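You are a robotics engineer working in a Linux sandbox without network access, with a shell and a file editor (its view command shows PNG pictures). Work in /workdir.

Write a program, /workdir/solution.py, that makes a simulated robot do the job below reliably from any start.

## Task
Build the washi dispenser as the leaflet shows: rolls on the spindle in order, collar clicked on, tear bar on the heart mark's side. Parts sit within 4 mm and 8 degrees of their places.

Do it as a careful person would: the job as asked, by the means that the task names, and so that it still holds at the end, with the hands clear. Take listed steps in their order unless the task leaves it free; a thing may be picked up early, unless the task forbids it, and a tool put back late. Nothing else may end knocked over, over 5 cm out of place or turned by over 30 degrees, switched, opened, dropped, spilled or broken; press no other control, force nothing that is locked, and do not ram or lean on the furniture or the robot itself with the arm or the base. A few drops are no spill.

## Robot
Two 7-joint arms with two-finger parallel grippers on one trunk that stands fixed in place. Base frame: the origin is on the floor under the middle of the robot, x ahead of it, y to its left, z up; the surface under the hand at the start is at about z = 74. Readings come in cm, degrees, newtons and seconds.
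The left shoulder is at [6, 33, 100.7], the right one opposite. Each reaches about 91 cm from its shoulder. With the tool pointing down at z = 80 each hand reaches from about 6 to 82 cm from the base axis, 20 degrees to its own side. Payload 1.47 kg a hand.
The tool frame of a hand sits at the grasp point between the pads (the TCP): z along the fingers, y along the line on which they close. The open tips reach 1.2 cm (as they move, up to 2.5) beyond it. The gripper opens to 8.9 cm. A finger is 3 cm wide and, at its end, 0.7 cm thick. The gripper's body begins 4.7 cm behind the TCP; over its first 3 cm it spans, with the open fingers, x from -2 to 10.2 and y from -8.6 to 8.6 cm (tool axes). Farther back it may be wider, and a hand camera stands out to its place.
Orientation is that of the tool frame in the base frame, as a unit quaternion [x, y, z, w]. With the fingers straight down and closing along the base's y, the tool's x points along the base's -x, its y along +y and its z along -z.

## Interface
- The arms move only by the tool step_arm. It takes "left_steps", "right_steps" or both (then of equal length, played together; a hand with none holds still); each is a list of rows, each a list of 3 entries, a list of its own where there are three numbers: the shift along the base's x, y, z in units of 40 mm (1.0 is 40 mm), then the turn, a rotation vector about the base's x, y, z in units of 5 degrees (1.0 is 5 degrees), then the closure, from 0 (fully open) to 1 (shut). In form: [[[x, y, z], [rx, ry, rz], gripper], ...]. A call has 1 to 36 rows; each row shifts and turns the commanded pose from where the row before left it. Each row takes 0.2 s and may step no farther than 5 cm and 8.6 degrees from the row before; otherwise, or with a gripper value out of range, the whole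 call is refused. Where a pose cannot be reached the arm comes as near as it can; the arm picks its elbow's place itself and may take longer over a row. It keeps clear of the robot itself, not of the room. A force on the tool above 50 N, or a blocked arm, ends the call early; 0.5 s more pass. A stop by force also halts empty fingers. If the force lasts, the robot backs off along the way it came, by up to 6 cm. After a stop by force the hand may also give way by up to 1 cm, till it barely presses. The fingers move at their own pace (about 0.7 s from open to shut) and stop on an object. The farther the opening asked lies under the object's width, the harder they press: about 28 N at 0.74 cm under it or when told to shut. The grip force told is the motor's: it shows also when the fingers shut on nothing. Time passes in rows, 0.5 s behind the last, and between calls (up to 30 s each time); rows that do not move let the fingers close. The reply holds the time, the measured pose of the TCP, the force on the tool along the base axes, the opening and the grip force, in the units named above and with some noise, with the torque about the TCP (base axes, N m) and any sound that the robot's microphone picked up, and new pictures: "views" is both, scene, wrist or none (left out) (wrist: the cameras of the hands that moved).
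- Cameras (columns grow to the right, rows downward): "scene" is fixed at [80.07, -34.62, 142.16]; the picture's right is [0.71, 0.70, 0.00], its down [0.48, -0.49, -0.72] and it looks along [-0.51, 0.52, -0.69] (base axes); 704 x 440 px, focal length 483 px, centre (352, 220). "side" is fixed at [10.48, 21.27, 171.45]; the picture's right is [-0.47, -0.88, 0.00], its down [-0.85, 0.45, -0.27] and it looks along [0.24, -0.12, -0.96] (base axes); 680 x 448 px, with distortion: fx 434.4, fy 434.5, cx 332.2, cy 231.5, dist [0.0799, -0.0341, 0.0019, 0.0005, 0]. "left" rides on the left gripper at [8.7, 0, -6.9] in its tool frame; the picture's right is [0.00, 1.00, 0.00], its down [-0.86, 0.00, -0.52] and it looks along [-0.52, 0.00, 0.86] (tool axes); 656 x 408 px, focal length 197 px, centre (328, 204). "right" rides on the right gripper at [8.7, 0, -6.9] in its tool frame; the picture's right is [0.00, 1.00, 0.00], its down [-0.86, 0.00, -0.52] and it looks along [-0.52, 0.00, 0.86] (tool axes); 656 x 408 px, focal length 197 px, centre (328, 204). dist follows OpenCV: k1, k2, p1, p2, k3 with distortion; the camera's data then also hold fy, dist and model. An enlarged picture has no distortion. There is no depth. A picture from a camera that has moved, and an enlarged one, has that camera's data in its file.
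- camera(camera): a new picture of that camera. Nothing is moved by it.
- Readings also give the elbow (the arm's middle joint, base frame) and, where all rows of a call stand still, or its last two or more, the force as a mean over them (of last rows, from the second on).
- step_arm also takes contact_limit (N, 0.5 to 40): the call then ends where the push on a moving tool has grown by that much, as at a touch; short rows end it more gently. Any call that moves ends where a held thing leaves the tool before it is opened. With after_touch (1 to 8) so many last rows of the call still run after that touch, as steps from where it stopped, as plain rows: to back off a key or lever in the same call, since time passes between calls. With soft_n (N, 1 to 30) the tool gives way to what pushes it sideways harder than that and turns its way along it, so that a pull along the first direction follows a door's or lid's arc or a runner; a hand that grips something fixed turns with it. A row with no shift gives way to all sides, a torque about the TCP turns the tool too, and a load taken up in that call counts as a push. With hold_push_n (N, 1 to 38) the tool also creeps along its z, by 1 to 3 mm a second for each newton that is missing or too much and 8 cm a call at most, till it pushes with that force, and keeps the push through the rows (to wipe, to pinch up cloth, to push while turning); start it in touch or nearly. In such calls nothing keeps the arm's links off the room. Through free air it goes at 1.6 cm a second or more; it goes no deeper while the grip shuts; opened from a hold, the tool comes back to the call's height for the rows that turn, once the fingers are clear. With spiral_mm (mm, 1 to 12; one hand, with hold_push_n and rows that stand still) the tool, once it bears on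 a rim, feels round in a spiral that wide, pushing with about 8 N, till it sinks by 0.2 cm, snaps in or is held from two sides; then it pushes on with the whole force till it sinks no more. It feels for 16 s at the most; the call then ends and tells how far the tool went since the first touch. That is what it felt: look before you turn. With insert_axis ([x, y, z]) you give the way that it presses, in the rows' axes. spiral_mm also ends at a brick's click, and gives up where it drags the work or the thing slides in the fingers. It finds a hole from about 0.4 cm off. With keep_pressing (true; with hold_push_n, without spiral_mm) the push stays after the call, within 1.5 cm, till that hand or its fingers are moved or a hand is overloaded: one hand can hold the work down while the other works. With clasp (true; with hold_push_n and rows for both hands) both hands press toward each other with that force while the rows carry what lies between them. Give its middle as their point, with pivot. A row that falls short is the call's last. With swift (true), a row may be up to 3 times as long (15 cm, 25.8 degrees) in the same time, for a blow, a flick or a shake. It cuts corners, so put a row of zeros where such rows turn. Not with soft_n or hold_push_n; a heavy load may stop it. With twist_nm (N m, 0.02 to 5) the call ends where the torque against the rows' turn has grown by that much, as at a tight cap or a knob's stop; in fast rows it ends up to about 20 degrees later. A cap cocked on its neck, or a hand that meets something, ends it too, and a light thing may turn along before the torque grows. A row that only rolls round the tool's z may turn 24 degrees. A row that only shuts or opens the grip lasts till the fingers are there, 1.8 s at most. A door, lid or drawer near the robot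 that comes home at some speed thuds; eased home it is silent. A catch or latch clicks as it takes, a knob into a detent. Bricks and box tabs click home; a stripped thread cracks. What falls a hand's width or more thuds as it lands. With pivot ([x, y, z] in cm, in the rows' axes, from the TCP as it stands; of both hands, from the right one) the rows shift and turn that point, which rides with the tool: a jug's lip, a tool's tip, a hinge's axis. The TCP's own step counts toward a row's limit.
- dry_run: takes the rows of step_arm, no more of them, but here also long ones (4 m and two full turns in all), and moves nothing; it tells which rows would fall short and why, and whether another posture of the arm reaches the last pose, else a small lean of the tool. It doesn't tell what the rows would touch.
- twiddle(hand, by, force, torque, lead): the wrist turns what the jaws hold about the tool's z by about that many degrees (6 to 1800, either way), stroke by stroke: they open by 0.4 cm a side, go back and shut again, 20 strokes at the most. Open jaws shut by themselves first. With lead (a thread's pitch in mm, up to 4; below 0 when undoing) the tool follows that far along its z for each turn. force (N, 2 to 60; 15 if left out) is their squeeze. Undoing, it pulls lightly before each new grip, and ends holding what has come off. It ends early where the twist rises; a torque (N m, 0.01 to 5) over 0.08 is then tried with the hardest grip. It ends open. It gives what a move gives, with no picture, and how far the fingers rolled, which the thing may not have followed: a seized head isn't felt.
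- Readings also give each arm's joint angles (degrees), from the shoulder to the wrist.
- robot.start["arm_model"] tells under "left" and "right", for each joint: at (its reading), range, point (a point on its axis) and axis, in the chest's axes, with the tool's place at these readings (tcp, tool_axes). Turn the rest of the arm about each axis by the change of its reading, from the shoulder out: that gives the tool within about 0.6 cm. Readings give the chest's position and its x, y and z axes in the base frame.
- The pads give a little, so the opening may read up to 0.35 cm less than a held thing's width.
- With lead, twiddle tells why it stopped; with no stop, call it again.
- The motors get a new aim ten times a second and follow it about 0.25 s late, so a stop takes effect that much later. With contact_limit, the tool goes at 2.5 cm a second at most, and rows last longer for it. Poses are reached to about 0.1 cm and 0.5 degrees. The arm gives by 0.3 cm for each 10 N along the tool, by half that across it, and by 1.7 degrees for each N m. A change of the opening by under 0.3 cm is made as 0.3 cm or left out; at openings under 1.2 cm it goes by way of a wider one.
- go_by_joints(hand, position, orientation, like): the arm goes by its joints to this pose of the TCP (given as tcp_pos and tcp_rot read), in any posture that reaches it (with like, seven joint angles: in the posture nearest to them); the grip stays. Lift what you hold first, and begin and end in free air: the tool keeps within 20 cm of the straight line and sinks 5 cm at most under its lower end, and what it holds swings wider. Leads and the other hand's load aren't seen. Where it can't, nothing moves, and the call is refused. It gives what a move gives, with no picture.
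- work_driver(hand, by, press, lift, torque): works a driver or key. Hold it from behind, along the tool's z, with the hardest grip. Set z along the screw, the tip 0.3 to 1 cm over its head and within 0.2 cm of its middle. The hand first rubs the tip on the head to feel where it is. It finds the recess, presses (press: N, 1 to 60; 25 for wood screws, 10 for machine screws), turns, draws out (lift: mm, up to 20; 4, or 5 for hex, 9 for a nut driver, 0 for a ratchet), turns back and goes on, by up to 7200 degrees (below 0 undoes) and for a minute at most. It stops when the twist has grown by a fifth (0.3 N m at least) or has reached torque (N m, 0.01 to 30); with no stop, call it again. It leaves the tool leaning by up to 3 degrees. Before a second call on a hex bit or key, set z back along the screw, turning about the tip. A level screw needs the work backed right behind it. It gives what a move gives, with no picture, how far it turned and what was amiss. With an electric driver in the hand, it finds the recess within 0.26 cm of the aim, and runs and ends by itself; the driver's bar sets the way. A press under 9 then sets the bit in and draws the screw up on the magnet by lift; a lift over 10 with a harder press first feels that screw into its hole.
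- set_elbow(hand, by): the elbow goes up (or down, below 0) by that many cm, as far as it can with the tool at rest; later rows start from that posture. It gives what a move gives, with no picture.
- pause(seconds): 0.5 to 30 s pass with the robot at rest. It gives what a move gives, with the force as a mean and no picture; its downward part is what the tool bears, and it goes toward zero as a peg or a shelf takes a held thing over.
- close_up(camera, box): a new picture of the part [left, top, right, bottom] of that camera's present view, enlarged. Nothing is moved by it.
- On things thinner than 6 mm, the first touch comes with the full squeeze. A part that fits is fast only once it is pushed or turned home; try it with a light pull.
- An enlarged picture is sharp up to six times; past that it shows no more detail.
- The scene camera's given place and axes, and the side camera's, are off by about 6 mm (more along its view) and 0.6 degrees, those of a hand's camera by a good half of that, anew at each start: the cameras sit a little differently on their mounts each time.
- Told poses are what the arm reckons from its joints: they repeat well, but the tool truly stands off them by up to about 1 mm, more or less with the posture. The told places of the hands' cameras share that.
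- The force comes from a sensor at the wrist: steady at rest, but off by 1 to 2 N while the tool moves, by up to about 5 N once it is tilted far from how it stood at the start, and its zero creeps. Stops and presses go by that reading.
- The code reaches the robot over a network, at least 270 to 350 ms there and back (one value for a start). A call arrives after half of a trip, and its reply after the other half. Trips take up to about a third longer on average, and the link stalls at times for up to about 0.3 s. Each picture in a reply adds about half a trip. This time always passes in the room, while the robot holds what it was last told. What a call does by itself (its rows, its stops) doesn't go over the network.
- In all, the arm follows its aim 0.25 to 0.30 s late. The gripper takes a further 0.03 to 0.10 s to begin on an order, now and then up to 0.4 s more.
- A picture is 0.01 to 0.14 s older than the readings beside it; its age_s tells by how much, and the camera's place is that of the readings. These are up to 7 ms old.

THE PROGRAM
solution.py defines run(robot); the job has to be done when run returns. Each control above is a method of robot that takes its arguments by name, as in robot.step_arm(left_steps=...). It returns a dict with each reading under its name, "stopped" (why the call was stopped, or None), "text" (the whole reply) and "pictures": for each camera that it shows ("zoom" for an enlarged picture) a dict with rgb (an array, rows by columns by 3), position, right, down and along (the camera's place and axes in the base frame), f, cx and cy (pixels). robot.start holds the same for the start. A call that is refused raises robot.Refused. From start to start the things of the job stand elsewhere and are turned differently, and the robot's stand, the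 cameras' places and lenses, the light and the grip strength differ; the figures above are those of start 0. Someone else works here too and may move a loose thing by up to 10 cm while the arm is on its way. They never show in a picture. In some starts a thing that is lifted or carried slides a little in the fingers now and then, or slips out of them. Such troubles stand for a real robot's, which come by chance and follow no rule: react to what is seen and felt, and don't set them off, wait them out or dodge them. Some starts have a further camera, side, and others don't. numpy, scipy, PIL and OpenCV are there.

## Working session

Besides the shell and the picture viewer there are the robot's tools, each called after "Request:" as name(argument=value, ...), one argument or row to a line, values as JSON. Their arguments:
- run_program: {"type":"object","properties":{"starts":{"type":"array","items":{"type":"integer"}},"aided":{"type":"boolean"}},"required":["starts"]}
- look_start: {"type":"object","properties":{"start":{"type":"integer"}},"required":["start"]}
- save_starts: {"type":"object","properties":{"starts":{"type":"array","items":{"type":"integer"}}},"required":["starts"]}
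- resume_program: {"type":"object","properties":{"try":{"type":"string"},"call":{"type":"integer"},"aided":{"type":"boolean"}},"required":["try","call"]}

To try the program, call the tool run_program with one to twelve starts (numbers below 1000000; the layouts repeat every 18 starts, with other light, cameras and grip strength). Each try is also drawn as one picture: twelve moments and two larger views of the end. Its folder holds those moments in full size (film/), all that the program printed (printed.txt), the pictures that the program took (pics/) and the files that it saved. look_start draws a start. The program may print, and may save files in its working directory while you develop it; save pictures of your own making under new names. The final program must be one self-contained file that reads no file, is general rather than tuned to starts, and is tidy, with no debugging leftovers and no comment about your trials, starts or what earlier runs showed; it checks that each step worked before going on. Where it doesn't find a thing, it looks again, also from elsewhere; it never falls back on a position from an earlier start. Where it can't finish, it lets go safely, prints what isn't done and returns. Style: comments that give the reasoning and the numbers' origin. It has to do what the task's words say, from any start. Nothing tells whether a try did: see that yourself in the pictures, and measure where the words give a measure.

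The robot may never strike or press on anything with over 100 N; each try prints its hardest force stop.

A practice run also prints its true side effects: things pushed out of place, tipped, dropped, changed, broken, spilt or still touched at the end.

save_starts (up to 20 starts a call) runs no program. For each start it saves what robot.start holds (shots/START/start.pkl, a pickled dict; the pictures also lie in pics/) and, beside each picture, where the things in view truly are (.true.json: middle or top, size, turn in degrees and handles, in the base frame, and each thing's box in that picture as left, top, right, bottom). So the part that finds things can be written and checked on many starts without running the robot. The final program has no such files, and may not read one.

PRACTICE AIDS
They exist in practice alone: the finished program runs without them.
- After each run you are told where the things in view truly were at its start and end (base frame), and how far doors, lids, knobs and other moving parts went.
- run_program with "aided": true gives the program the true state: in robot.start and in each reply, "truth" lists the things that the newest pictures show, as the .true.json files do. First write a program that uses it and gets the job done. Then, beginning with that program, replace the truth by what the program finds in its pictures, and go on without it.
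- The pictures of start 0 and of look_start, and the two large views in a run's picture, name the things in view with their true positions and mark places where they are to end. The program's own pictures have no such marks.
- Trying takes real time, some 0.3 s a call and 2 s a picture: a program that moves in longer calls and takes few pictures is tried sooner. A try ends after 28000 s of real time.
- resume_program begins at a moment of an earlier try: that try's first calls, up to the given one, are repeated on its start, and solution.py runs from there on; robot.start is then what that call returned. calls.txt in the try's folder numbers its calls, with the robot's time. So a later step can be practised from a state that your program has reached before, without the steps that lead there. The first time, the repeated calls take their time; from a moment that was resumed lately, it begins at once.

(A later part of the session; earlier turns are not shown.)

```bash
cd /workdir; cat src/60_survey.py
```

```text
# ------------------------------------------------------------------ finding the kit

BASES = Kind(BASE, stances(BASE_H, UPRIGHT, range(0, 180, 4)), [], turns=(np.eye(3), turn(180 * Z)), sure=0.6)

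# Where the camera goes to look for parts, on the board: its middle, then round it for what was hidden or strayed.
LOOKOUTS = [(2, -2), (8, 18), (8, -20), (-14, -14), (-14, 16), (22, 0), (0, -36), (0, 36)]


class Survey(Workplace):
    """The workplace with the kit in it."""

    def __init__(self, robot):
        super().__init__(robot)
        self.board, self.stand, self.leaflet = Thing("board", BOARD), Thing("stand", STAND), Thing("leaflet", LEAFLET)
        self.holders = [Thing("holder", shape) for shape in HOLDERS]
        self.neighbours = [Thing("neighbour", shape) for shape in NEIGHBOURS]
        self.base, self.spindle = Part("base", BASES), Part("spindle", SPINDLES)
        self.rolls = [Part(f"{colour} roll", ROLLS) for colour in ROLL_COLOURS]
        self.collar, self.bar = Part("collar", COLLARS), Part("tear bar", BARS)
        self.cheeks = [Part(f"{which} cheek", CHEEKS) for which in ("first", "second")]
        # The parts that are on their own, those first that are surest to be told from all else.
        self.parts = [self.base, *self.cheeks, self.bar, *self.rolls, self.collar, self.spindle]
        self.built = []         # the joints made
        self.things += [self.board, self.stand, self.leaflet, *self.holders, *self.neighbours, *self.parts]

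    def find_board(self):
        """Roughly, from the pictures given at the start, or else from new ones."""
        def views():
            for arm in self.arms[::-1]:
                yield View(self.robot.start["pictures"][arm.side], arm.mount, self.screens(arm))
            for y in (0, -20, 20):
                arm = self.look_from_above(self.arms, np.array([42, y, BOARD_Z]), range(0, 360, 45), 80, 45)
                if arm:
                    yield View(self.robot.camera(camera=arm.side)["pictures"][arm.side], arm.mount, self.screens(arm))

        for view in views():
            board, base = (best_fit([Fit(shape, T, [1, 1, 0.5, 0.5, 0.5, 4])
                                     for _, T in propose(view, shape, lying, (22, 72, -30, 30), 4, step)], [view])
                           for shape, lying, step in ((BOARD, stances(0, UPRIGHT, range(0, 360, 4)), 1.2),
                                                      (BASE, BASES.stances, 0.7)))
            if board.score > 0.55 and base.score > BASES.sure:
                self.set_board(board.pose)
                self.set_surroundings()
                self.base.pose = level(base.pose, BOARD_Z + BASE_H)
                # The leaflet stands some way behind the board and about square to it. It only has to be kept clear
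                # of, so till it has been seen, the room is left free where it would stand nearest to the board.
                leaflet = best_fit([Fit(LEAFLET, board.pose @ pose((x, 0, -1), turn(a * Z)), [2, 4, 0.1, 0.1, 0.1, 4])
                                    for x in (19, 23) for a in (-9, 0, 9)], [view])
                self.leaflet.pose = (level(leaflet.pose, TABLE_Z) if leaflet.score > 0.5
                                     else self.board.pose @ pose((19, 0, -1)))
                return
        raise Trouble("the kit's board and base are not to be seen")

    def set_board(self, T):
        for thing in [self.board, *self.holders]:
            thing.pose = level(T, BOARD_Z)
        self.stand.pose = self.board.pose @ STAND_ON_BOARD
        for part, holder in zip(self.cheeks + [self.bar], RACK_SLOTS + [BAR_REST]):
            part.places = [self.board.pose @ holder]

    def set_surroundings(self):
        for thing in [self.walls, *self.neighbours]:
            thing.pose = self.board.pose

    def calibrate(self, arm):
        """Find how the camera sits on the hand: only the true mount puts the base in one place from all sides."""
        views, matches = [], []
        for azimuth, elevation in ((0, 75), (75, 60), (150, 70), (-150, 60), (-75, 70)):
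            if self.look_from_above([arm], self.base.pose[:3, 3], (azimuth, azimuth - 20, azimuth + 20), elevation, 28):
                view = self.look(arm, carry(self.base.pose, BASE.wire), 1.3)
                fit = Fit(BASE, self.base.pose, [0.8, 0.8, 0.6, 0.7, 0.7, 1.5]).settle([view])
                if fit.score > BASES.sure:
                    views.append(view)
                    matches += fit.matches
        if len(views) < 3:
            raise Trouble(f"the {arm.side} camera saw too little of the base")
        # The doubts: the base lies level on the board; told poses are good to 0.4 mm and mounts to 5 mm.
        fit = Fit(BASE, self.base.pose, [1, 1, 0.1, 0.1, 0.1, 3])
        fit.matches = matches
        arm.mount = arm.mount @ adjust([fit], views, [0.04] * 3 + [0.05] * 3, 0.5)
        self.base.pose = level(fit.pose, BOARD_Z + BASE_H)

    def measure_board(self):
        """Again, with calibrated cameras: where it was, and as far round as it may have been moved."""
        arm = self.look_from_above(self.arms, carry(self.board.pose, (*LOOKOUTS[0], 0)), range(0, 360, 45), 85, 42)
        if arm is None:
            return
        view = self.look(arm, carry(self.board.pose, block((4, 0, 0), (24, 30, 0))))
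        x, y = self.board.pose[:2, 3]
        lying = stances(0, UPRIGHT, heading(self.board.pose[:3, 0]) + span(-30, 30, 2))
        guesses = [T for _, T in propose(view, BOARD, lying, (x - 12, x + 12, y - 12, y + 12), 3, 0.8)]
        board = best_fit([Fit(BOARD, T, [0.6, 0.6, 0.3, 0.3, 0.3, 1]) for T in [self.board.pose] + guesses], [view],
                         self.screens_of(self.stand, *self.holders))
        if board.score > 0.5:
            self.set_board(board.pose)
        leaflet = Fit(LEAFLET, self.leaflet.pose, [0.8, 0.8, 0.1, 0.1, 0.1, 1.5]).settle([view])
        if leaflet.score > 0.5:
            self.leaflet.pose = level(leaflet.pose, TABLE_Z)

    def follow_board(self):
        """The board is loose too. If it has been moved, what lies on it has gone along."""
        before = self.board.pose
        self.measure_board()
        distance, turning = apart(before, self.board.pose)
        if distance > 0.5 or turning > 1:
            for part in set(self.parts) - {arm.load for arm in self.arms}:
                part.pose, part.last = (None if T is None else self.board.pose @ inv(before) @ T
                                        for T in (part.pose, part.last))

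    def find_heart(self):
        """Turn the base's frame so that the heart, a red mark amid one long side, is on its -x side."""
        base, field = self.base, np.array([(-5.2, y, z) for y in span(-2, 2, 0.1) for z in span(-1.7, -0.3, 0.1)])
        if base.pose is None:
            self.search([base])
        for elevation in (50, 50, 65, 65):
            azimuths = heading(-base.pose[:3, 0]) + np.array([0, -25, 25, -45, 45])
            arm = self.look_from_above(self.arms, carry(base.pose, field.mean(0)), azimuths, elevation, 28)
            if arm:
                T = self.recognise(arm, base, base.pose)[0]
                if T is None:
                    base.lose()
                    raise Trouble("the base is no longer where it was")
                base.pose, side = T, carry(T, field)
                view = self.look(arm, side, 3)
                colours = view.colours(side[view.shows(side, self.screens_of(base))]) + 1
                redness = np.log(colours[:, 0] / colours[:, 1])
                if len(colours) and (redness > np.median(redness) + 0.3).sum() > 15:
                    return
            base.pose = base.pose @ BASES.turns[1]
        raise Trouble("the heart mark is not to be seen")

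    def screens_of(self, *parts):
        """The things that can hide these parts. What they rest on, and room that is only kept free, can't."""
        return self.scenery(*parts, self.board, *self.surroundings, *self.neighbours)

    def examine(self, arm, part, guess, shift=0.4, tilt=4):
        """Take a close look where the part may be; returns its fit and the view."""
        view = self.look(arm, carry(guess, part.shape.wire), 1.5)
        guesses = [guess]
        if part.kind in (ROLLS, COLLARS):
            # A disc's face looks much the same when it is tipped as far the other way from the line of sight.
            sight = unit(view.eye - guess[:3, 3])
            face = 0.7 * np.sign(guess[:3, 2] @ sight) * guess[:3, 2]
            flip = swing(face, 2 * (face @ sight) * sight - face)
            guesses.append(pose(guess[:3, 3] + face - flip @ face, flip @ guess[:3, :3]))
            tilt *= 2
        elif part.kind is SPINDLES:
            guesses.append(guess @ pose(R=turn(180 * X)))       # most of its outline also fits end for end
        fits = [part.kind.fit(part.shape, T, shift, tilt) for T in guesses]
        return best_fit(fits, [view], self.screens_of(part)), view

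    def grounded(self, part, T, eye):
        """One picture tells depth poorly, so slide the part along the line of sight till it rests on something."""
        ray = unit(T[:3, 3] - eye)
        holders = {CHEEKS: RACK_SLOTS, BARS: [BAR_REST]}.get(part.kind, [])
        for holder in holders + [STAND_ON_BOARD @ ON_STAND] * (part is self.spindle):
            holder = part.kind.nearest(T, self.board.pose @ holder)
            slid = shifted(T, ray * (holder[2, 3] - T[2, 3]) / ray[2])
            if apart(T, holder)[0] < 2 and apart(slid, holder)[0] < 1 and apart(slid, holder)[1] < 9:
                return slid
        floors = [(TABLE, np.eye(4)), (BOARD, self.board.pose)]
        for thing in (self.base, self.stand, *self.holders):
            if thing is not part and thing.pose is not None:
                below = np.r_[carry(inv(thing.pose), T[:3, 3])[:2], thing.shape.wire[:, 2].min() + 0.5]
                floors += [(thing.shape, thing.pose)] * int(thing.shape.distance(below[None])[0] < 0)
        for step in span(-1, 1.6, 0.02):
            points = carry(shifted(T, step * ray), part.shape.wire)
            if min(shape.distance(carry(inv(F), points)).min() for shape, F in floors) < 0:
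                return shifted(T, step * ray) if step > -1 else T
        return T

    def recognise(self, arm, part, guess, rivals=()):
        """The pose of a part of this kind at the guess or at a rival one, or None if none shows; and the view."""
        def worth(fit):
            # A shape that is mostly hidden fits any straight edge.
            shown = fit.count / len(view.trace(fit.shape, fit.pose)[0])
            return fit.score * min(1, 2 * shown) * min(1, view.tinted(fit.shape, fit.pose, screens) / 0.7)

        (fit, view), screens = self.examine(arm, part, guess), self.screens_of(part)
        if 0.15 < worth(fit) < part.sure + 0.1 and part is not self.base:
            # What has fallen may lean on something.
            leanings = [pose(guess[:3, 3], turn(28 * turn(a * Z) @ X) @ guess[:3, :3]) for a in range(0, 360, 60)]
            rivals = [*rivals, *leanings]
        fit = max([fit] + [part.kind.fit(part.shape, T, 0.7, 8).settle([view], screens) for T in rivals], key=worth)
        if worth(fit) < part.sure:
            return None, view
        T = level(fit.pose, BOARD_Z + BASE_H) if part is self.base else self.grounded(part, fit.pose, view.eye)
        return T if self.plausible(part, T) else None, view

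    def plausible(self, part, T):
        """Nothing floats, what shows on the leaflet is a drawing, and what shows in a twin's place is that twin."""
        twins = [twin.pose for twin in self.parts if twin.kind is part.kind and twin is not part]
        twins += [joint.pose for joint in self.built if joint.part.kind is part.kind and joint.host.pose is not None]
        found = [(part.shape, T)]
        return (gap(found, self.scenery(part, self.leaflet)) < 1.2 and gap(found, [(LEAFLET, self.leaflet.pose)]) > -0.8
                and all(twin is None or apart(T, twin)[0] > 0.8 for twin in twins))

    def roll_at(self, view, T):
        """Which roll this is, if any, by the colour of its face over that of its white core: the light cancels out."""
        face = np.sign(T[:3, 2] @ (view.eye - T[:3, 3])) * ROLL_H / 2
        core, tape = (carry(T, radius * ring(1, 0, 0.1)[:, :3] + face * Z) for radius in (1.625, 1.9))
        seen = view.shows(core) & view.shows(tape)
        if not seen.any():
            return None
        colour = np.median(view.colours(tape[seen]) / (view.colours(core[seen]) + 1), axis=0)
        off = np.log(np.array([*ROLL_COLOURS.values(), (1, 1, 1)]) / (colour + 0.01))
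        # A sheen changes the brightness far more than the hue.
        return [*self.rolls, None][np.linalg.norm(np.c_[np.diff(off), 0.3 * off[:, 1]], axis=1).argmin()]

    def identify(self, arm, part, guess, refuted=()):
        """If a missing part of this kind is at the guess, note where, and return it. Of like shapes, colour decides."""
        if part is self.base:
            guess = BASES.nearest(part.last, guess)
        T, view = self.recognise(arm, part, guess)
        if T is None:
            return None
        if part.kind is ROLLS:
            part = self.roll_at(view, T)
        elif part.kind is LOADEDS and end_brightness(view, T, -3.2) < end_brightness(view, T, 3):
            T = T @ pose(R=turn(180 * X))       # the pink roll is next to the flange, the black one to the collar
        if part not in self.missing() or any(kind is part.kind and apart(T, there)[0] < 0.8 for kind, there in refuted):
            return None
        part.pose = T
        return part

    def verify(self, part, eye):
        """A shape can fit other things' edges by chance, but hardly in one pose from two sides: look from others."""
        def broadside(T, ray):
            """Seen edge on, a plate is just two lines."""
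            return abs(T[:3, 1] @ ray) if part.kind in (CHEEKS, BARS) else 1.0

        middle, points = carry(part.pose, part.shape.middle), carry(part.pose, part.shape.wire[::5])
        guess, screens, eyes = part.pose, self.scenery(part, self.board, *self.surroundings), [eye]
        rays = {azimuth: turn(azimuth * Z) @ turn(-55 * Y) @ X for azimuth in range(0, 360, 30)}
        seen = {azimuth: in_sight(points, middle + 29 * ray, screens).mean() * min(1, 2.5 * broadside(guess, ray))
                for azimuth, ray in rays.items()}
        for share in (0.9, 0.6, 0.6):
            azimuths = [azimuth for azimuth, ray in rays.items() if seen[azimuth] >= share * max(seen.values())
                        and all(angle(ray, used - middle) > 25 for used in eyes)]
            arm = self.look_from_above(self.arms, middle, azimuths, 55, 29)
            if arm:
                # From above, a cheek looks much the same whichever edge it stands on.
                standing = part.kind is CHEEKS and broadside(guess, Z) < 0.5
                T, view = self.recognise(arm, part, guess, on_each_edge(guess) if standing else ())
                if T is not None and broadside(T, unit(view.eye - middle)) > 0.2:
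                    distance, turning = apart(T, part.kind.nearest(T, guess))
                    guess = part.pose = T
                    if distance < 1.5 and turning < 12:
                        return
                eyes.append(view.eye)
        if len(eyes) > 1:
            part.pose = None

    def missing(self):
        return [part for part in self.parts if part.pose is None]

    def proposals(self, kind, tiles):
        """Where parts of this kind may lie, best first; a tile is a view and the spot that it shows."""
        known, found = self.screens_of(), []
        for view, (x, y, _) in tiles:
            for score, T in propose(view, kind.shape, kind.stances, (x - 12, x + 12, y - 16, y + 16), 8, known=known):
                # What would be inside a known thing can only lie on top of it, and that is rare.
                for lift, odds in ((0, 1), (2.4, 0.7)):
                    guess = shifted(T, lift * unit(view.eye - T[:3, 3]))
                    if all(gap([(kind.shape, guess)], [thing]) > -0.45 for thing in known):
                        found.append((score * odds * (0.4 + 0.6 * view.tinted(kind.shape, guess, known)), guess))
                        break
        return distinct(found, 2)

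    def scan(self, arm, centre, refuted):
        """From one lookout, try the likely places and then the likely shapes; returns the parts found in new places."""
        fresh, tiles = [], []
        for part in self.missing():
            for guess in [part.last] + part.places:
                if part.pose is None and guess is not None:
                    found = self.identify(arm, part, guess, refuted)
                    if found and (apart(found.pose, guess)[0] > 1 or apart(found.pose, guess)[1] > 12):
                        fresh.append(found)
        for kind in dict.fromkeys(part.kind for part in self.missing()):
            if not tiles:
                spots = [centre + (x, y, 0) for x in (-12, 12) for y in (-16, 16)]
                tiles = [(self.look(arm, block(spot, (14, 18, 0))), spot) for spot in spots]
            misses = 0
            for score, guess in self.proposals(kind, tiles):
                sought = [part for part in self.missing() if part.kind is kind]
                if not sought or misses > 4 or score < 0.1:
                    break
                found = self.identify(arm, sought[0], guess, refuted)
                fresh += [found] if found else []
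                misses += not found
        return fresh

    def search(self, wanted):
        """Look for the parts whose places aren't known, from more lookouts till the wanted ones are found."""
        refuted = []
        for lookout in LOOKOUTS:
            centre = carry(self.board.pose, (*lookout, 0))
            for _ in range(3):      # a false find may have kept the true one from being tried
                arm = self.look_from_above(self.arms, centre, range(0, 360, 45), 85, 42)
                if not arm:
                    break
                eye, fresh = carry(arm.tool, CAMERA_AT), {part: part.pose for part in self.scan(arm, centre, refuted)}
                for part in fresh:
                    self.verify(part, eye)
                false = [(part.kind, T) for part, T in fresh.items() if part.pose is None]
                refuted += false
                if not false:
                    break
            if not set(wanted) & set(self.missing()):
                return
        lost = [part for part in wanted if part in self.missing()]
        for part in lost:
            part.missed += 1
        raise Trouble("not found: " + ", ".join(part.name for part in lost))

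    def survey(self):
        self.find_board()
        for arm in self.arms:
            self.calibrate(arm)
        self.measure_board()
        self.set_surroundings()
        self.search([])


def end_brightness(view, T, station):
    """How bright the roll at this station of the loaded spindle is, on the side that faces the camera."""
    toward = unit(carry(inv(T), view.eye) * (1, 1, 0))
    points = [turn(a * Z) @ toward * ROLL_R + (station + z) * Z for a in range(-40, 41, 5) for z in (-0.3, 0, 0.3)]
    return np.median(view.colours(carry(T, points)))
```

```bash
cd /workdir; cat src/50_place.py
```

```text
# ------------------------------------------------------------------ the workplace

class Thing:
    """Something on the table. Its pose is None while it is not known, and once it is built into another."""

    def __init__(self, name, shape, T=None):
        self.name, self.shape, self.pose = name, shape, T


class Part(Thing):
    def __init__(self, name, kind):
        super().__init__(name, kind.shape)
        self.kind = kind
        self.last = None        # where it was last known to be
        self.places = []        # where it stands if it is in a holder, or on its way into a joint
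        self.missed = 0         # how many searches for it were in vain

    @property
    def sure(self):
        """The score that tells it from all else. Wood on wood shows faintly, so less must do after a vain search."""
        return self.kind.sure * max(1 - 0.15 * self.missed, 0.7)

    def lose(self):
        if self.pose is not None:
            self.last, self.pose = self.pose, None


# The robot's own platform and the pole on it, as the scene camera shows them.
PLINTH_X, PLINTH_Y = 17, 47
PLINTH = Shape(2).box((-15, PLINTH_X), (-PLINTH_Y, PLINTH_Y), (60, 75)).box((-8, 9), (-5, 5), (75, 150))

# The room that loose parts can take up before they are found: the spindle is 13 cm long and may stand.
UNSEEN = Shape(20).box((15, 85), (-60, 60), (TABLE_Z, TABLE_Z + 14.5))

# How far a way keeps the arm, and the hand, from everything, with a cost for making do with less. The models are good
# to 1 cm, but in mid-swing the joints need not keep in step, and 3 degrees at the elbow move the hand by over 2 cm.
MARGINS = [(cost, np.array(margins)) for cost, margins in
           ((0, (2, 5)), (0.5, (0.8, 5)), (1.8, (1, 3)), (6, (0.5, 1.5)), (12, (0.25, 0.25)))]

# Where no plain way is clear: how far along each joint is at a stop on the way, drawn by lot.
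DETOURS = np.random.default_rng(0).uniform(-0.5, 1.5, (60, 7)).clip(0, 1)


class Workplace:
    """The two arms among the things on the table: where they can go and what they can see."""

    def __init__(self, robot):
        self.robot = robot
        self.arms = [Arm(robot, "left"), Arm(robot, "right")]
        # Till the board is found, the walls are taken to be as near as the robot's platform lets them be.
        self.walls = Thing("walls", WALLS, pose((PLINTH_X - TABLE_FRONT, -PLINTH_Y - WALL_Y, BOARD_Z)))
        self.surroundings = [Thing("table", TABLE, np.eye(4)), Thing("plinth", PLINTH, np.eye(4)), self.walls]
        self.things = list(self.surroundings)

    def other(self, arm):
        return self.arms[arm is self.arms[0]]

    def scenery(self, *without):
        """All that is known to stand about, as (shape, pose), but for what the hands hold."""
        without += tuple(arm.load for arm in self.arms)
        return [(thing.shape, thing.pose) for thing in self.things if thing.pose is not None and thing not in without]

    def room(self, arm, q, scenery, other_q, width=None):
        """How far the arm at the joints q, with its load, is from the scenery and from the other arm."""
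        other = self.other(arm)
        shapes, (links, housings) = arm.shapes(arm.kin.forward(q)[0], width), arm.kin.links(q)
        scenery, others = scenery + other.shapes(other.kin.forward(other_q)[0]), other.kin.links(other_q)[0]
        return min(gap(shapes, scenery), np.linalg.norm(links[:, None] - others, axis=2).min() - 2 * LINK_R,
                   *(shape.distance(carry(inv(T), others)).min() - LINK_R for shape, T in shapes),
                   *(shape.distance(carry(inv(T), np.r_[links, housings])).min() - LINK_R for shape, T in scenery))

    def route(self, arm, goal, scenery):
        """Joint waypoints to the goal: straight there if that is clear, else over raised points."""
        @functools.lru_cache(None)
        def room(*q):
            """The room of the whole arm, and that of the hand with its load."""
            return np.array([self.room(arm, np.array(q), scenery, self.other(arm).joints),
                             gap(arm.shapes(arm.kin.forward(np.array(q))[0]), things, 6)])

        def raised(q, height, aside=0 * X):
            T = arm.kin.forward(q)[0]
            return arm.kin.solve(shifted(T, max(height - T[2, 3], 0) * Z + aside), q, 0)[0]

        def clear(q, margins):
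            # The ends may be tighter than the margins, but from 0.3 radians away the room has to grow.
            near_ends = [room(*end) - 0.1 * np.abs(room(*end)) - 0.01 + margins[1] * max(np.abs(q - end).max() - 0.3, 0)
                         for end in (arm.joints, goal)]
            return (room(*q) > np.min([margins, *near_ends], axis=0)).all()

        def cost(way):
            # A load is carried low, so that it doesn't stray far if it should slip.
            return len(way) / 10 + bool(arm.load) * max(arm.kin.forward(q)[0][2, 3] for q in way) / 8

        things = self.scenery()
        if room(*goal)[0] < 0.2:
            return None
        ways = [[goal]]
        asides = [raised(arm.joints, arm.tool[2, 3] + 5, 12 * turn(azimuth * Z) @ X) for azimuth in range(0, 360, 45)]
        for height in (90, 96, 103, 112):
            up, half, over = (raised(q, height) for q in (arm.joints, (arm.joints + goal) / 2, goal))
            ways += [[up, goal], [over, goal], [up, over, goal], [half, over, goal], [up, half, over, goal]]
            ways += [[aside, over, goal] for aside in asides if height > 90]
        ways += [[aside, goal] for aside in asides] + [[up, arm.rest, over, goal]]
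        for k, start in itertools.product((1, 2, 4), (arm.joints, up)):     # some joints first, then the others
            if start is not None:
                ways += [[start, np.r_[a[:k], b[k:]], goal] for a, b in ((start, goal), (goal, start))]
        ways = [(cost(way), way) for way in ways if all(q is not None for q in way)]
        for k, shares in enumerate(DETOURS):
            start = up if k % 2 and up is not None else arm.joints
            way = [start, start + shares * (goal - start), goal]
            ways.append((cost(way) + 2, way))
        for (_, margins), (_, way) in sorted(itertools.product(MARGINS, ways), key=lambda two: two[0][0] + two[1][0]):
            if all(clear(q, margins) for q in way) and all(
                    clear(q, margins) for a, b in zip([arm.joints] + way, way)
                    for q in np.linspace(a, b, 2 + int(np.abs(b - a).max() / 0.04))):
                return way
        return None

    def rise(self, arm):
        """Straight up, till the hand is above anything that may lie about unseen or comes near the other arm."""
        T, q = arm.tool, arm.joints
        while gap(arm.shapes(T), [(UNSEEN, np.eye(4))]) < 1.5:
            q = arm.kin.solve(shifted(T, Z), q, 0)[0]
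            if q is None or self.room(arm, q, [], self.other(arm).joints) < 1.5:
                break
            T = shifted(T, Z)
        if T is not arm.tool:
            arm.line(T, 0.5, contact_limit=15)
            arm.aim = arm.tool

    def go(self, arm, goal, unseen):
        """Take the arm to these joints if there is a clear way; tells whether there was."""
        if unseen:
            self.rise(arm)
        way = self.route(arm, goal, self.scenery() + [(UNSEEN, np.eye(4))] * unseen)
        for q in way or []:
            if np.abs(q - arm.joints).max() > 0.02:
                arm.swing_to(q)
        return way is not None

    def make_way(self, arm, unseen=False):
        """Send the other arm to rest, after this one if this one shuts it in."""
        other = self.other(arm)
        return self.go(other, other.rest, unseen) or all(self.go(one, one.rest, unseen) for one in (arm, other))

    def travel(self, arm, goal, unseen=False):
        """Take the arm to these joints; the other arm is sent to rest if it is in the way."""
        if not (self.go(arm, goal, unseen) or (self.make_way(arm, unseen) and self.go(arm, goal, unseen))):
            raise Trouble(f"there is no clear way for the {arm.side} arm")

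    def screens(self, arm):
        """What of the two hands can stand in the way of this hand's camera."""
        return hand_at(arm.tool, arm.width)[:2] + hand_at(self.other(arm).tool, self.other(arm).width)

    def look(self, arm, points, margin=0.0):
        """A close-up of the points, and of that much round them, by that hand's camera."""
        points = (np.asarray(points)[:, None] + margin * np.vstack([np.eye(3), -np.eye(3)])).reshape(-1, 3)
        reply = self.robot.close_up(camera=arm.side, box=arm.frame_round(points))
        return View(reply["pictures"]["zoom"], arm.mount, self.screens(arm))

    def look_from_above(self, arms, target, azimuths, elevation, distance):
        """Bring the arm that gets there most easily to a view of the target from one of these azimuths."""
        scenery = self.scenery() + [(UNSEEN, np.eye(4))]

        def candidate(arm, azimuth, aim):
            yield abs(aim - 15) / 50
            q, cost = arm.kin.posture(arm.vantage(target, azimuth, elevation, distance, aim))
            yield cost
            yield 0.2 * np.abs(q - arm.joints).max() if self.room(arm, q, scenery, self.other(arm).rest) > 2 else np.inf
            return arm, q

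        free = [arm for arm in arms if not arm.load]
        best = cheapest(candidate(*case) for case in itertools.product(free, azimuths, (15, 28, 2)))
        if best is None:
            return None
        arm, q = best
        if apart(self.other(arm).tool, pose(target))[0] < 45:
            self.make_way(arm, unseen=True)
        self.travel(arm, q, unseen=True)
        return arm


def block(centre, half):
    """The corners of an upright box."""
    return centre + np.array(list(itertools.product((-1, 1), repeat=3))) * half


def level(T, z):
    return pose((T[0, 3], T[1, 3], z), turn(heading(T[:3, 0]) * Z))
```

```bash
cd /workdir; cat src/70_job.py
```

```text
# ------------------------------------------------------------------ planning

class Joint:
    """Where a part goes: its place in a host, into which it is lowered from straight above.

    It first meets the host at mouth above its place and is measured at hover above it. It may be let go
    up to slide above its place, and is pressed home with push newtons.
    """

    def __init__(self, part, host, place, mouth, hover, slide=0.0, push=8.0):
        self.part, self.host, self.place = part, host, place
        self.mouth, self.hover, self.slide, self.push = mouth, hover, slide, push

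    @property
    def pose(self):
        return self.host.pose @ self.place

    def error(self):
        """How far the part is beside its place, above it, and turned from it."""
        goal = self.part.kind.nearest(self.part.pose, self.pose)
        off = self.part.pose[:3, 3] - goal[:3, 3]
        return np.hypot(off[0], off[1]), off[2], apart(self.part.pose, goal)[1]

    def made(self):
        """The task allows 4 mm and 8 degrees. A roll that hangs on the barrel is pushed down by what follows."""
        beside, above, turned = self.error()
        return beside < 0.33 and turned < 6 and -0.4 < above < (self.mouth - 1.2 if self.part.kind is ROLLS else 0.33)


def crowding(shapes, scenery):
    """A cost for coming near things: none from 1.5 cm on, and out of the question under 1 mm."""
    gaps = np.array([gap(shapes, [thing], 1.5) for thing in scenery])
    return np.inf if gaps.min() < 0.1 else (0.4 / gaps - 0.4 / 1.5).sum()


def backed(T, by):
    return T @ pose(-by * Z)


def loosened(width):
    """The opening that lets a part go. Under 1.2 cm the gripper would first open wider of itself."""
    return max(width + 0.8, 1.3)


def sweep(T, width, opening):
    """The room that a hand takes up as it comes open and closes, or as it opens and leaves."""
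    return hand_at(T, width) + hand_at(T, opening) + hand_at(backed(T, 2.5), opening)


# Where a part may pass from hand to hand: over the half of the board that has no holders, in the board's frame.
MEETING_SPOTS = list(itertools.product((-7, 3), (-17, -4), (10, 16, 23)))


class Planner(Survey):
    """Chooses hands, grasps and viewpoints."""

    def __init__(self, robot):
        super().__init__(robot)
        self.tried = []         # hands and tool poses used in the present step, so that another try differs

    def staleness(self, arm, T):
        return sum(arm is who and apart(T, there)[0] < 3 and apart(T, there)[1] < 25 for who, there in self.tried)

    def plan_place(self, arm, joint, hold, width, joints=None):
        """The best way to bring a part that is held like this to its place: (cost, joints, tool pose, height)."""
        part, scenery = joint.part, self.scenery(joint.part)

        def candidate(spin):
            seat = joint.pose @ spin @ inv(hold)
            yield np.inf if seat[2, 2] > -0.3 else 0
            # The first rolls are let go above their places: the spindle's pin would meet the palm.
            for height in span(0, joint.slide, 0.3):
                T = shifted(seat, height * Z)
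                if gap(hand_at(T, width)[1:], scenery) > 0.45:
                    break
            costs = height / 4 + self.staleness(arm, T)
            costs += crowding(hand_at(T, loosened(width)) + hand_at(backed(T, 3), loosened(width)), scenery)
            yield costs
            q, cost = arm.kin.posture(shifted(seat, joint.hover * Z), (T, backed(T, 5)))
            yield cost
            yield 0 if joints is None else 0.2 * np.abs(q - joints).max()
            yield 0 if self.room(arm, q, scenery, self.other(arm).rest, width) > 0.5 else np.inf
            return costs + cost, q, T, height

        return cheapest(candidate(spin) for spin in part.kind.spins) or (np.inf, None, None, None)

    def plan_handover(self, giver, joint, hold, width):
        """The best way to pass a part that is held like this to the other hand, such that it can be built in.

        Returns the cost, the giver's joints, the taker's joints, its grasp and the part's likeness for that.
        """
        part, taker, scenery, giving = joint.part, self.other(giver), self.scenery(joint.part), inv(hold)
        in_the_way = sweep(giving, width, loosened(width))

        @functools.lru_cache(None)
        def placing(grasp):
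            return self.plan_place(taker, joint, inv(grasp.tool), grasp.width)[0]

        def meeting(taking, spot, yaw):
            # The hands form a V, each on its own side, low over the board in case the part should fall.
            cost = spot[2] / 5 + abs(yaw) / 40
            yield cost
            a, b = giving[:3, 2], taking[:3, 2]
            across = turn(yaw * Z) @ unit(taker.kin.points[0] - giver.kin.points[0])
            T = pose(carry(self.board.pose, spot), Rotation.align_vectors([-Z, across], [a + b, a - b])[0].as_matrix())
            yield self.staleness(giver, T @ giving)
            together = [(part.shape, T)] + hand_at(T @ giving, width) + hand_at(T @ taking, OPEN)
            yield 0 if gap(together, scenery) > 2.5 else np.inf
            q_giver, giver_cost = giver.kin.posture(T @ giving, [backed(T @ giving, 5)])
            yield giver_cost
            q_taker, taker_cost = taker.kin.posture(backed(T @ taking, 8), [T @ taking])
            yield taker_cost
            yield 0 if min(self.room(giver, q_giver, scenery, q_taker, width),
                           self.room(taker, q_taker, scenery, q_giver)) > 1 else np.inf
            return cost + giver_cost + taker_cost, q_giver, q_taker

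        def candidate(grasp, likeness):
            taking = likeness @ grasp.tool
            spread = angle(giving[:3, 2], taking[:3, 2])
            cost = grasp.cost + abs(spread - 80) / 30 if 45 < spread < 150 else np.inf
            yield cost
            tight = crowding(sweep(taking, grasp.width, grasp.width + 1.8), in_the_way)
            yield tight
            yield placing(grasp)
            yield 2.5       # a meeting costs more than that, so one is planned only for a grasp that can still win
            best = cheapest(meeting(taking, spot, yaw) for spot in MEETING_SPOTS for yaw in (0, -35, 35))
            yield best[0] - 2.5 if best else np.inf
            return cost + tight + placing(grasp) + best[0], *best[1:], grasp, likeness

        return (cheapest(candidate(*case) for case in itertools.product(part.kind.grasps, part.kind.likenesses))
                or (np.inf, None, None, None, None))

    def plan_pick(self, joint):
        """The best way to take a part up such that it can be built in: (arm, joints, grasp, likeness, opening)."""
        part, scenery, turns = joint.part, self.scenery(joint.part), joint.part.kind.likenesses

        @functools.lru_cache(None)
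        def onward(plan, arm, grasp):
            return plan(arm, joint, inv(grasp.tool), grasp.width)[:2]

        @functools.lru_cache(None)
        def tightness(grasp, k):
            T = part.pose @ turns[k] @ grasp.tool
            return min((crowding(sweep(T, grasp.width, opening), scenery) + 1.2 / (opening - grasp.width), opening)
                       for opening in (grasp.width + 1.8, loosened(grasp.width)))

        def candidate(arm, grasp, k):
            T = part.pose @ turns[k] @ grasp.tool
            yield grasp.cost + (1 + T[2, 2] if T[2, 2] < -0.3 else np.inf)
            yield self.staleness(arm, T)
            cost, opening = tightness(grasp, k)
            yield cost
            q, cost = arm.kin.posture(backed(T, 6), (T, shifted(T, 6 * Z)))
            yield cost
            yield 0 if self.room(arm, q, self.scenery(), self.other(arm).rest, OPEN) > 0.6 else np.inf
            cost, there = onward(self.plan_place, arm, grasp)
            if there is None:
                yield 15        # passing the part to the other hand is the last resort
                cost, there = onward(self.plan_handover, arm, grasp)
                cost /= 10
            yield cost
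            yield 0.1 * np.abs(there - q).max()
            return arm, q, grasp, turns[k], opening

        return cheapest(candidate(*case) for case in itertools.product(self.arms, part.kind.grasps, range(len(turns))))

    def plan_shift(self, joint):
        """The best way to shift a part into the open with the shut fingers, from behind it or from on top of it.

        Returns the arm, its joints, the tool's pose at the start, the shift, and whether it is from behind.
        """
        part = joint.part
        scenery, middle = self.scenery(part), carry(part.pose, part.shape.middle)
        things, points = self.scenery(part, self.board, *self.surroundings), carry(part.pose, part.shape.wire) - middle

        @functools.lru_cache(None)
        def path(azimuth, length):
            by = length * turn(azimuth * Z) @ X
            gaps = [gap([(part.shape, shifted(part.pose, share * by + 0.15 * Z))], things, 4)
                    for share in span(0, 1, 0.1)]
            # It ends well on the board, but can't be shifted up onto it.
            on_board = [(np.abs(carry(inv(self.board.pose), point)[:2]) < BOARD.wire.max(0)[:2] - margin).all()
                        for point, margin in ((middle, 0), (middle + by, 3))]
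            if on_board[0] != on_board[1] or carry(inv(self.board.pose), middle + by)[0] < TABLE_FRONT + 6:
                return np.inf
            return length / 4 + 6 / (0.5 + max(gaps[-1], 0)) + 10 * max(0, min(gaps[0], 0.3) - min(gaps))

        @functools.lru_cache(None)
        def afterward(azimuth, length):
            """How hard it would be to take the part up at the end."""
            here, there = part.pose, shifted(part.pose, length * turn(azimuth * Z) @ X)
            part.pose = there
            _, _, grasp, likeness, opening = self.plan_pick(joint) or [None] * 5
            part.pose = here
            return min(crowding(hand_at(there @ likeness @ grasp.tool, opening), scenery), 8) if grasp else 12

        def candidate(arm, azimuth, length, yaw, behind):
            ahead = turn(azimuth * Z) @ X
            if behind:
                # The tips start 2 cm short of it, a millimetre over what it lies on, flat side first if they can.
                start = ((points @ ahead).min() - 2) * ahead + (points[:, 2].min() + 0.1) * Z
                yield abs(np.cos(np.radians(yaw)))
            else:
                # The rubber tips hold a plate better than the board does, but only one that lies flat.
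                start = CHEEK_T / 2 * Z
                yield np.inf if part.kind.round else 2 + 100 * (1 - abs(part.pose[2, 1]))
            T, by = pose(middle + start + tip(0) * Z, turn((azimuth + yaw) * Z) @ DOWN), (length + behind) * ahead
            yield path(azimuth, length) + 3 * self.staleness(arm, shifted(T, by))
            stroke = [shifted(T, share * by + 0.3 * Z) for share in span(0, 1, 0.2)]
            yield crowding([shape for there in stroke for shape in hand_at(there, 0)], scenery)
            q, cost = arm.kin.posture(backed(T, 6), (T, shifted(T, by)))
            yield cost
            yield 0 if self.room(arm, q, self.scenery(), self.other(arm).rest, OPEN) > 0.6 else np.inf
            yield afterward(azimuth, length)
            return arm, q, T, by, behind

        cases = itertools.product(self.arms, range(0, 360, 15), (4, 7, 10, 14), range(0, 360, 45), (True, False))
        return cheapest(candidate(*case) for case in cases)

    def post_observer(self, arm, joint, tools):
        """Bring the other hand's camera to where it sees the joint across this hand's line of sight."""
        observer, part = self.other(arm), joint.part
        held = tools[0] @ arm.hold
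        target = (carry(held, part.shape.middle) + joint.pose[:3, 3]) / 2
        own = heading(carry(tools[0], CAMERA_AT) - target)
        scenery, holder = self.scenery(), [shape for T in tools for shape in arm.shapes(T)]
        screens = self.screens_of() + arm.shapes(tools[0])

        def candidate(azimuth, elevation, distance, aim):
            yield 2 * (1 - abs(np.sin(np.radians(azimuth - own)))) + elevation / 40 + distance / 20 + abs(aim) / 50
            T = observer.vantage(target, azimuth, elevation, distance, aim)
            eye, hand = carry(T, CAMERA_AT), hand_at(T, OPEN)
            for shape, at in ((part.shape, held), (joint.host.shape, joint.host.pose)):
                points = carry(at, shape.outline(carry(inv(at), eye))[::4, :3])
                seen = in_sight(points, eye, [screen for screen in screens if screen[0] is not shape] + hand[:1])
                yield 3 * (1 - seen.mean())
            yield 0 if gap(hand, scenery + holder) > 2.5 else np.inf
            q, cost = observer.kin.posture(T)
            yield cost
            yield 0.2 * np.abs(q - observer.joints).max() if self.room(observer, q, scenery, arm.joints) > 2 else np.inf
            yield 0 if self.route(observer, q, scenery) else np.inf
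            return q

        q = cheapest(candidate(*case) for case in itertools.product(range(0, 360, 20), (25, 40, 55), (25, 33), (0, 14)))
        if q is None:
            self.make_way(arm)
            return []
        return [observer] if self.go(observer, q, False) else []


# ------------------------------------------------------------------ the job

SEEN = 0.35     # the score from which a shape counts as seen where it was expected


class Job(Planner):
    def __init__(self, robot):
        super().__init__(robot)
        self.taken_at = None    # the joints and the tool's pose of the last pick
        self.pressed_in_vain = False

    # -------------------------------------------------- measuring a joint

    def picture(self, arm, joint):
        near = carry(joint.host.pose, joint.host.shape.wire)
        near = near[np.linalg.norm(near - joint.pose[:3, 3], axis=1) < 11]
        return self.look(arm, np.vstack([near, carry(joint.part.pose, joint.part.shape.wire)]), 0.8)

    def part_fit(self, part, wide=1.0):
        for arm in self.arms:
            if arm.load is part:
                # A roll takes up about half of what the fingers close beyond its width, the pads the rest.
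                shape = ROLL.squeezed(0.5 - arm.width / (4 * ROLL_R)) if part.kind is ROLLS else part.shape
                # Between the pads a part can slide and pivot, but only in their plane.
                return Fit(shape, part.pose, [0.4 * wide, 0.1, 0.4 * wide, 1, 4 * wide, 1], arm.tool[:3, :3],
                           carry(arm.tool, (tip(arm.width) - 0.8) * Z))
        return part.kind.fit(part.shape, part.pose, 0.25 * wide, 2 * wide)

    def sight(self, joint, views, wide=1.0):
        """Measure the part and its host against each other, from the same pictures; returns both fits."""
        part, host = joint.part, joint.host
        # The spindle can wobble in the stand; the other hosts lie level.
        turns = [1.5, 1.5, 0.01] if host is self.spindle else [0.3, 0.3, wide]

        def fits():
            return [self.part_fit(part, wide), Fit(host.shape, host.pose, [0.25 * wide, 0.25 * wide, 0.15] + turns)]
< truncated lines 289-368 >
...limit=15)
        arm.move(shifted(arm.aim, 4 * Z))
        return arm

    def shift(self, joint):
        """Shift a part out of a tight spot."""
        part, plan = joint.part, self.plan_shift(joint)
        if plan is None:
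            return
        arm, q, T, by, behind = plan
        self.tried.append((arm, shifted(T, by)))
        self.make_way(arm)
        self.travel(arm, q)
        arm.open_to(0)
        if behind:
            arm.line(T, 0.2, contact_limit=4)
            arm.line(shifted(arm.aim, by), 0.4, contact_limit=6)       # a part slides at under 1 N; more is a jam
        else:
            arm.line(shifted(T, -1.0 * Z), 0.2, contact_limit=4)
            arm.line(shifted(arm.aim, by), 0.4, hold_push_n=7)
            arm.aim = arm.tool
        part.pose = shifted(part.pose, (arm.tool - T)[:3, 3] * (1, 1, 0))
        arm.line(shifted(arm.tool, 5 * Z), 0.5)
        arm.open_to(OPEN)

    def hand_over(self, giver, joint):
        """Pass the held part to the other hand, which takes it the way it has to be held."""
        part, taker = joint.part, self.other(giver)
        for _ in range(3):
            _, q_giver, q_taker, grasp, likeness = self.plan_handover(giver, joint, giver.hold, giver.width)
            if q_giver is None:
                break
            giver.take(part, giver.hold @ likeness)
            self.make_way(giver)
            self.travel(giver, q_giver)
            planned = part.pose
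            fit = self.part_fit(part, 1.5).settle([self.look(giver, carry(planned, part.shape.wire), 1.5)])
            if fit.score > SEEN:
                giver.take(part, inv(giver.tool) @ fit.pose)
            distance, turning = apart(planned, part.pose)
            if distance > 0.7 or turning > 7:
                continue
            self.tried.append((giver, giver.tool))
            if not self.go(taker, q_taker, False):
                continue
            fit = self.examine(taker, part, part.pose, 0.2, 1.5)[0]
            if fit.score > SEEN:
                part.pose = fit.pose
                self.grip(taker, part, grasp, grasp.width + 1.8)
                self.let_go(giver)
                lowest = carry(part.pose, part.shape.wire)[:, 2].min()
                self.taken_at = q_taker, shifted(taker.tool, (BOARD_Z - lowest) * Z)
                self.make_way(taker)
                return taker
        self.put_back(giver)
        raise Trouble(f"the {part.name} can't be built in as it was held")

    def bring(self, arm, joint):
        """Carry the held part over its place and measure both there.

        Returns the tool's pose for letting go, the part's height then, and the hands whose cameras look on.
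        """
        part, misses = joint.part, 0
        for _ in range(5):
            _, q, T, height = self.plan_place(arm, joint, arm.hold, arm.width, arm.joints)
            if q is None:
                raise Trouble(f"the {part.name} has shifted too far in the fingers")
            self.travel(arm, q)
            eyes = [arm] + self.post_observer(arm, joint, (arm.tool, T, backed(T, 5)))
            held, host = self.sight(joint, [self.picture(eye, joint) for eye in eyes], 1 + misses)
            if held.score > SEEN:
                arm.take(part, inv(arm.tool) @ held.pose)
            if min(held.score, host.score) < SEEN:
                self.tried.append((arm, T))
                misses += 1
                if misses < 3:
                    continue
                if host.score < SEEN and joint.host in self.parts:
                    joint.host.lose()
                elif held.score < SEEN:
                    self.put_back(arm)
                break
            joint.host.pose = host.pose
            goal = shifted(part.kind.nearest(part.pose, joint.pose) @ inv(arm.hold), height * Z)
            distance, turning = apart(goal, T)
            if distance < 0.6 and turning < 4:
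                return goal, height, eyes
        raise Trouble(f"the {part.name} and its place can't be made out")

    def lower(self, arm, joint, goal, height):
        """Down into the joint, feeling for contact; tells whether the part went in."""
        part, bias = joint.part, np.zeros(3)
        mouth = shifted(goal, (joint.mouth - height) * Z)
        for above in (0.9, 0.3):
            # The arm settles up to 1 mm off its aim, but much the same all the way down: aim off by that.
            T = shifted(mouth, above * Z)
            if not arm.line(shifted(T, bias), 0.5, contact_limit=4):
                return False
            bias += (T - arm.tool)[:3, 3] * (1, 1, 0)
        if part.kind is ROLLS:
            # So light a grip may slip before it feels the barrel's rim, so look whether the roll has passed it.
            arm.line(shifted(mouth, bias - 0.9 * Z), 0.12, contact_limit=4)
            fit = self.part_fit(part).settle([self.look(arm, carry(part.pose, ROLL.wire), 1)], self.screens_of())
            if fit.score < SEEN or fit.pose[2, 3] > joint.pose[2, 3] + joint.mouth - 0.55:
                return False
            arm.line(shifted(goal, bias - 0.1 * Z), 0.3, contact_limit=5)
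            return True
        # The arm gives by up to 0.06 cm a newton, so the aim lies that much below the seat.
        arm.line(shifted(goal, bias - 0.08 * joint.push * Z), 0.2, contact_limit=joint.push)
        if 0.25 < arm.tool[2, 3] - goal[2, 3] < joint.mouth + 0.15:
            # It stands on the rim. The joints have under 0.5 mm of play, so feel round for the opening.
            arm.rows(arm.still(3), hold_push_n=joint.push, spiral_mm=2, insert_axis=[0, 0, -1])
            arm.aim = arm.tool
        return arm.tool[2, 3] - goal[2, 3] < 0.25

    def let_go(self, arm):
        arm.load = None
        arm.open_to(loosened(arm.width))
        arm.move(backed(arm.tool, 5), 0.5, contact_limit=10)
        arm.open_to(OPEN)

    def put_back(self, arm):
        """Set the held part down where it was taken from."""
        part, (q, T) = arm.load, self.taken_at
        self.travel(arm, q)
        arm.line(shifted(T, 3.5 * Z), 0.5, contact_limit=4)
        arm.line(T, 0.2, contact_limit=4)
        self.let_go(arm)
        part.lose()

    # -------------------------------------------------- the steps

    def insert(self, joint):
        part = joint.part
        seat = part.kind.nearest(part.pose, joint.pose)
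        part.places = [shifted(seat, above * Z) for above in span(0, joint.mouth + 0.4, 1.3)] + part.places[-1:]
        arm = next((arm for arm in self.arms if arm.load is part), None) or self.pick(joint)
        if self.plan_place(arm, joint, arm.hold, arm.width)[1] is None:
            arm = self.hand_over(arm, joint)
        for _ in range(3):
            goal, height, eyes = self.bring(arm, joint)
            seat = part.kind.nearest(part.pose, joint.pose)
            if self.lower(arm, joint, goal, height):
                break
            self.tried.append((arm, goal))
            arm.move(shifted(goal, (joint.hover - height) * Z), 0.6)
        else:
            raise Trouble(f"the {part.name} doesn't go in")
        self.let_go(arm)
        part.pose = seat
        if not self.confirm(joint, [self.picture(eye, joint) for eye in eyes]):
            raise Trouble(f"the {part.name} isn't seen in its place")
        self.make_way(arm)

    def build_in(self, joint):
        part, host = joint.part, joint.host
        if part.pose is None or host.pose is None:
            self.search([part, host])
        # After a mishap the part may be in its place all the same.
        beside, above, _ = joint.error()
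        near = beside < 1 and above < joint.mouth and not any(arm.load for arm in self.arms)
        if not (near and self.confirm(joint, self.look_round(joint, 45 * len(self.tried)))):
            self.insert(joint)
        if part is self.collar:
            self.click_collar()
        if host is not self.stand:
            # From here on the two are one thing.
            host.shape = LOADED if part is self.collar else host.shape.joined(part.shape, joint.place)
            self.built.append(joint)
            self.parts.remove(part)
            part.pose = None

    def click_collar(self):
        """Press on the collar with both fingertips, astride the pin: in the pads it would slip before it snaps."""
        width = 1.7
        top = Joint(self.collar, self.spindle, pose((BARREL_END + COLLAR_H + 0.6) * Z), 0, 3.5)
        hold = inv(pose(tip(width) * Z, DOWN))
        plans = {arm: self.plan_place(arm, top, hold, width, arm.joints) for arm in self.arms}
        arm = min(plans, key=lambda arm: plans[arm][0] + apart(arm.tool, top.pose)[0] / 10)
        _, q, T, _ = plans[arm]
        if q is None:
            raise Trouble("the collar can't be reached")
        self.tried.append((arm, T))
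        self.make_way(arm)
        self.travel(arm, q)
        arm.open_to(width)
        arm.move(T, 0.5, contact_limit=5)
        arm.line(shifted(T, -1.2 * Z), 0.15, contact_limit=4)
        snapped = False
        for push in (25, 30, 36):       # push fits take up to 30 N
            arm.rows(arm.still(8), hold_push_n=push)
            snapped = arm.heard("snap")
            if snapped:
                break
        arm.line(shifted(arm.aim, 6.5 * Z), 0.5)
        arm.aim = arm.tool
        snapped = snapped and not arm.heard("pop")
        arm.open_to(OPEN)
        if not snapped:
            if self.pressed_in_vain:
                self.collar.pose = self.collar.pose @ pose(R=turn(180 * X))     # then it must be upside down
            self.pressed_in_vain = not self.pressed_in_vain
            raise Trouble("the collar hasn't clicked on")
        self.spindle.kind, self.spindle.places = LOADEDS, []

    def check_dispenser(self):
        """With the hands away: is each part that was set into the base still in its place?"""
        joints = [joint for joint in self.built if joint.host is self.base]
        whole, place, astray = self.base.shape, self.base.pose, []
        joints[2].part.pose = joints[2].pose
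        views = self.look_round(joints[2], 135 + 30 * len(self.tried))
        self.tried.append((None, np.eye(4)))
        joints[2].part.pose = None
        for joint in joints:
            # Each part is measured against all the rest.
            self.base.shape = functools.reduce(lambda shape, other: shape.joined(other.part.shape, other.place),
                                               [other for other in joints if other is not joint], BASE)
            joint.part.pose = joint.pose
            if not self.confirm(joint, [copy.copy(view) for view in views]):
                astray.append(joint.part.name)
            joint.part.pose, self.base.shape, self.base.pose = None, whole, place
        if astray:
            raise Trouble("not seen in place: " + ", ".join(astray))

    def steps(self):
        """The leaflet's steps in their order, each with its name."""
        def step(name, *joint, **options):
            return name, functools.partial(self.build_in, Joint(*joint, **options))

        spindle, base = self.spindle, self.base
        steps = [("find the kit", self.survey), step("stand the spindle up", spindle, self.stand, ON_STAND, 1.35, 3.3)]
        for k, roll in enumerate(self.rolls):
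            seat = FLANGE_TOP + (k + 0.5) * ROLL_H
            steps.append(step(f"thread the {roll.name}", roll, spindle, pose(seat * Z), BARREL_END + ROLL_H / 2 - seat,
                              PIN_END + 2.6 - seat, slide=max(1.5 - seat, 0)))
        return steps + [
            step("click the collar on", self.collar, spindle, pose((BARREL_END + COLLAR_H / 2) * Z),
                 PIN_END - BARREL_END, 5),
            ("find the heart mark", self.find_heart),
            step("set the first cheek in", self.cheeks[0], base, pose(-SLOT_Y * Y), TAB, 3.3, push=12),
            step("set the second cheek in", self.cheeks[1], base, pose(SLOT_Y * Y), TAB, 3.3, push=12),
            # As on the leaflet's plan: with the heart in front, the flange is on the left.
            step("lay the spindle in the notches", spindle, base, pose((NOTCH_X, 0, NOTCH_Z + PIN_R), turn(90 * X)),
                 3.2, 4.8),
            step("set the tear bar in", self.bar, base, pose((SLIT_X, 0, SLIT_Z + BAR_H / 2), turn(90 * Z)),
                 SLIT_TOP - SLIT_Z, 3.1, push=10),
            ("check the dispenser", self.check_dispenser)]

    # -------------------------------------------------- when a step goes wrong

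    def withdraw(self):
        """Take the hands away from whatever they are near, the way they came."""
        for arm in sorted(self.arms, key=lambda arm: arm.load is not None):
            arm.rows(arm.still(1))
            if gap(arm.shapes(), self.scenery() + self.other(arm).shapes()) < 2:
                part = arm.load
                if part and not arm.line(shifted(arm.tool, 5 * Z), 0.5, contact_limit=15):
                    arm.load = None
                    part.lose()
                if not arm.load:
                    arm.open_to(loosened(arm.width))
                    arm.line(backed(arm.tool, 5), 0.5, contact_limit=10)
            self.rise(arm)
            if not arm.load and arm.width < OPEN - 0.5:
                arm.open_to(OPEN)

    def recover(self):
        """Anything loose may have been moved, so all of it is looked for anew."""
        self.withdraw()
        if self.board.pose is not None:
            self.follow_board()
            # Half-built things are measured whenever something is added to them.
            kept, spindle = [self.base] + [arm.load for arm in self.arms], self.spindle
            if spindle.pose is not None and spindle.shape is not SPINDLE:
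                kept += [spindle] * int(apart(spindle.pose, self.stand.pose @ ON_STAND)[0] < 1)
            for part in self.parts:
                if part not in kept:
                    part.lose()
            if self.missing():
                self.search([])

    def insist(self, action):
        """Try a step till it works, eight times at most."""
        self.tried = []
        for attempt in range(8):
            try:
                if attempt:
                    self.recover()
                action()
                return True
            except Trouble as trouble:
                print(trouble)
        return False

    def clear_hands(self):
        self.withdraw()
        for arm in self.arms:
            if arm.load:
                self.put_back(arm)
        for arm in self.arms:
            self.travel(arm, arm.rest, unseen=True)


def run(robot):
    job = Job(robot)
    steps = job.steps()
    while steps and job.insist(steps[0][1]):
        del steps[0]
    for _ in range(3):
        try:
            job.clear_hands()
            break
        except Trouble as trouble:
            print(trouble)
    print("Not done: " + "; ".join(name for name, _ in steps) if steps else "The dispenser is built.")
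```

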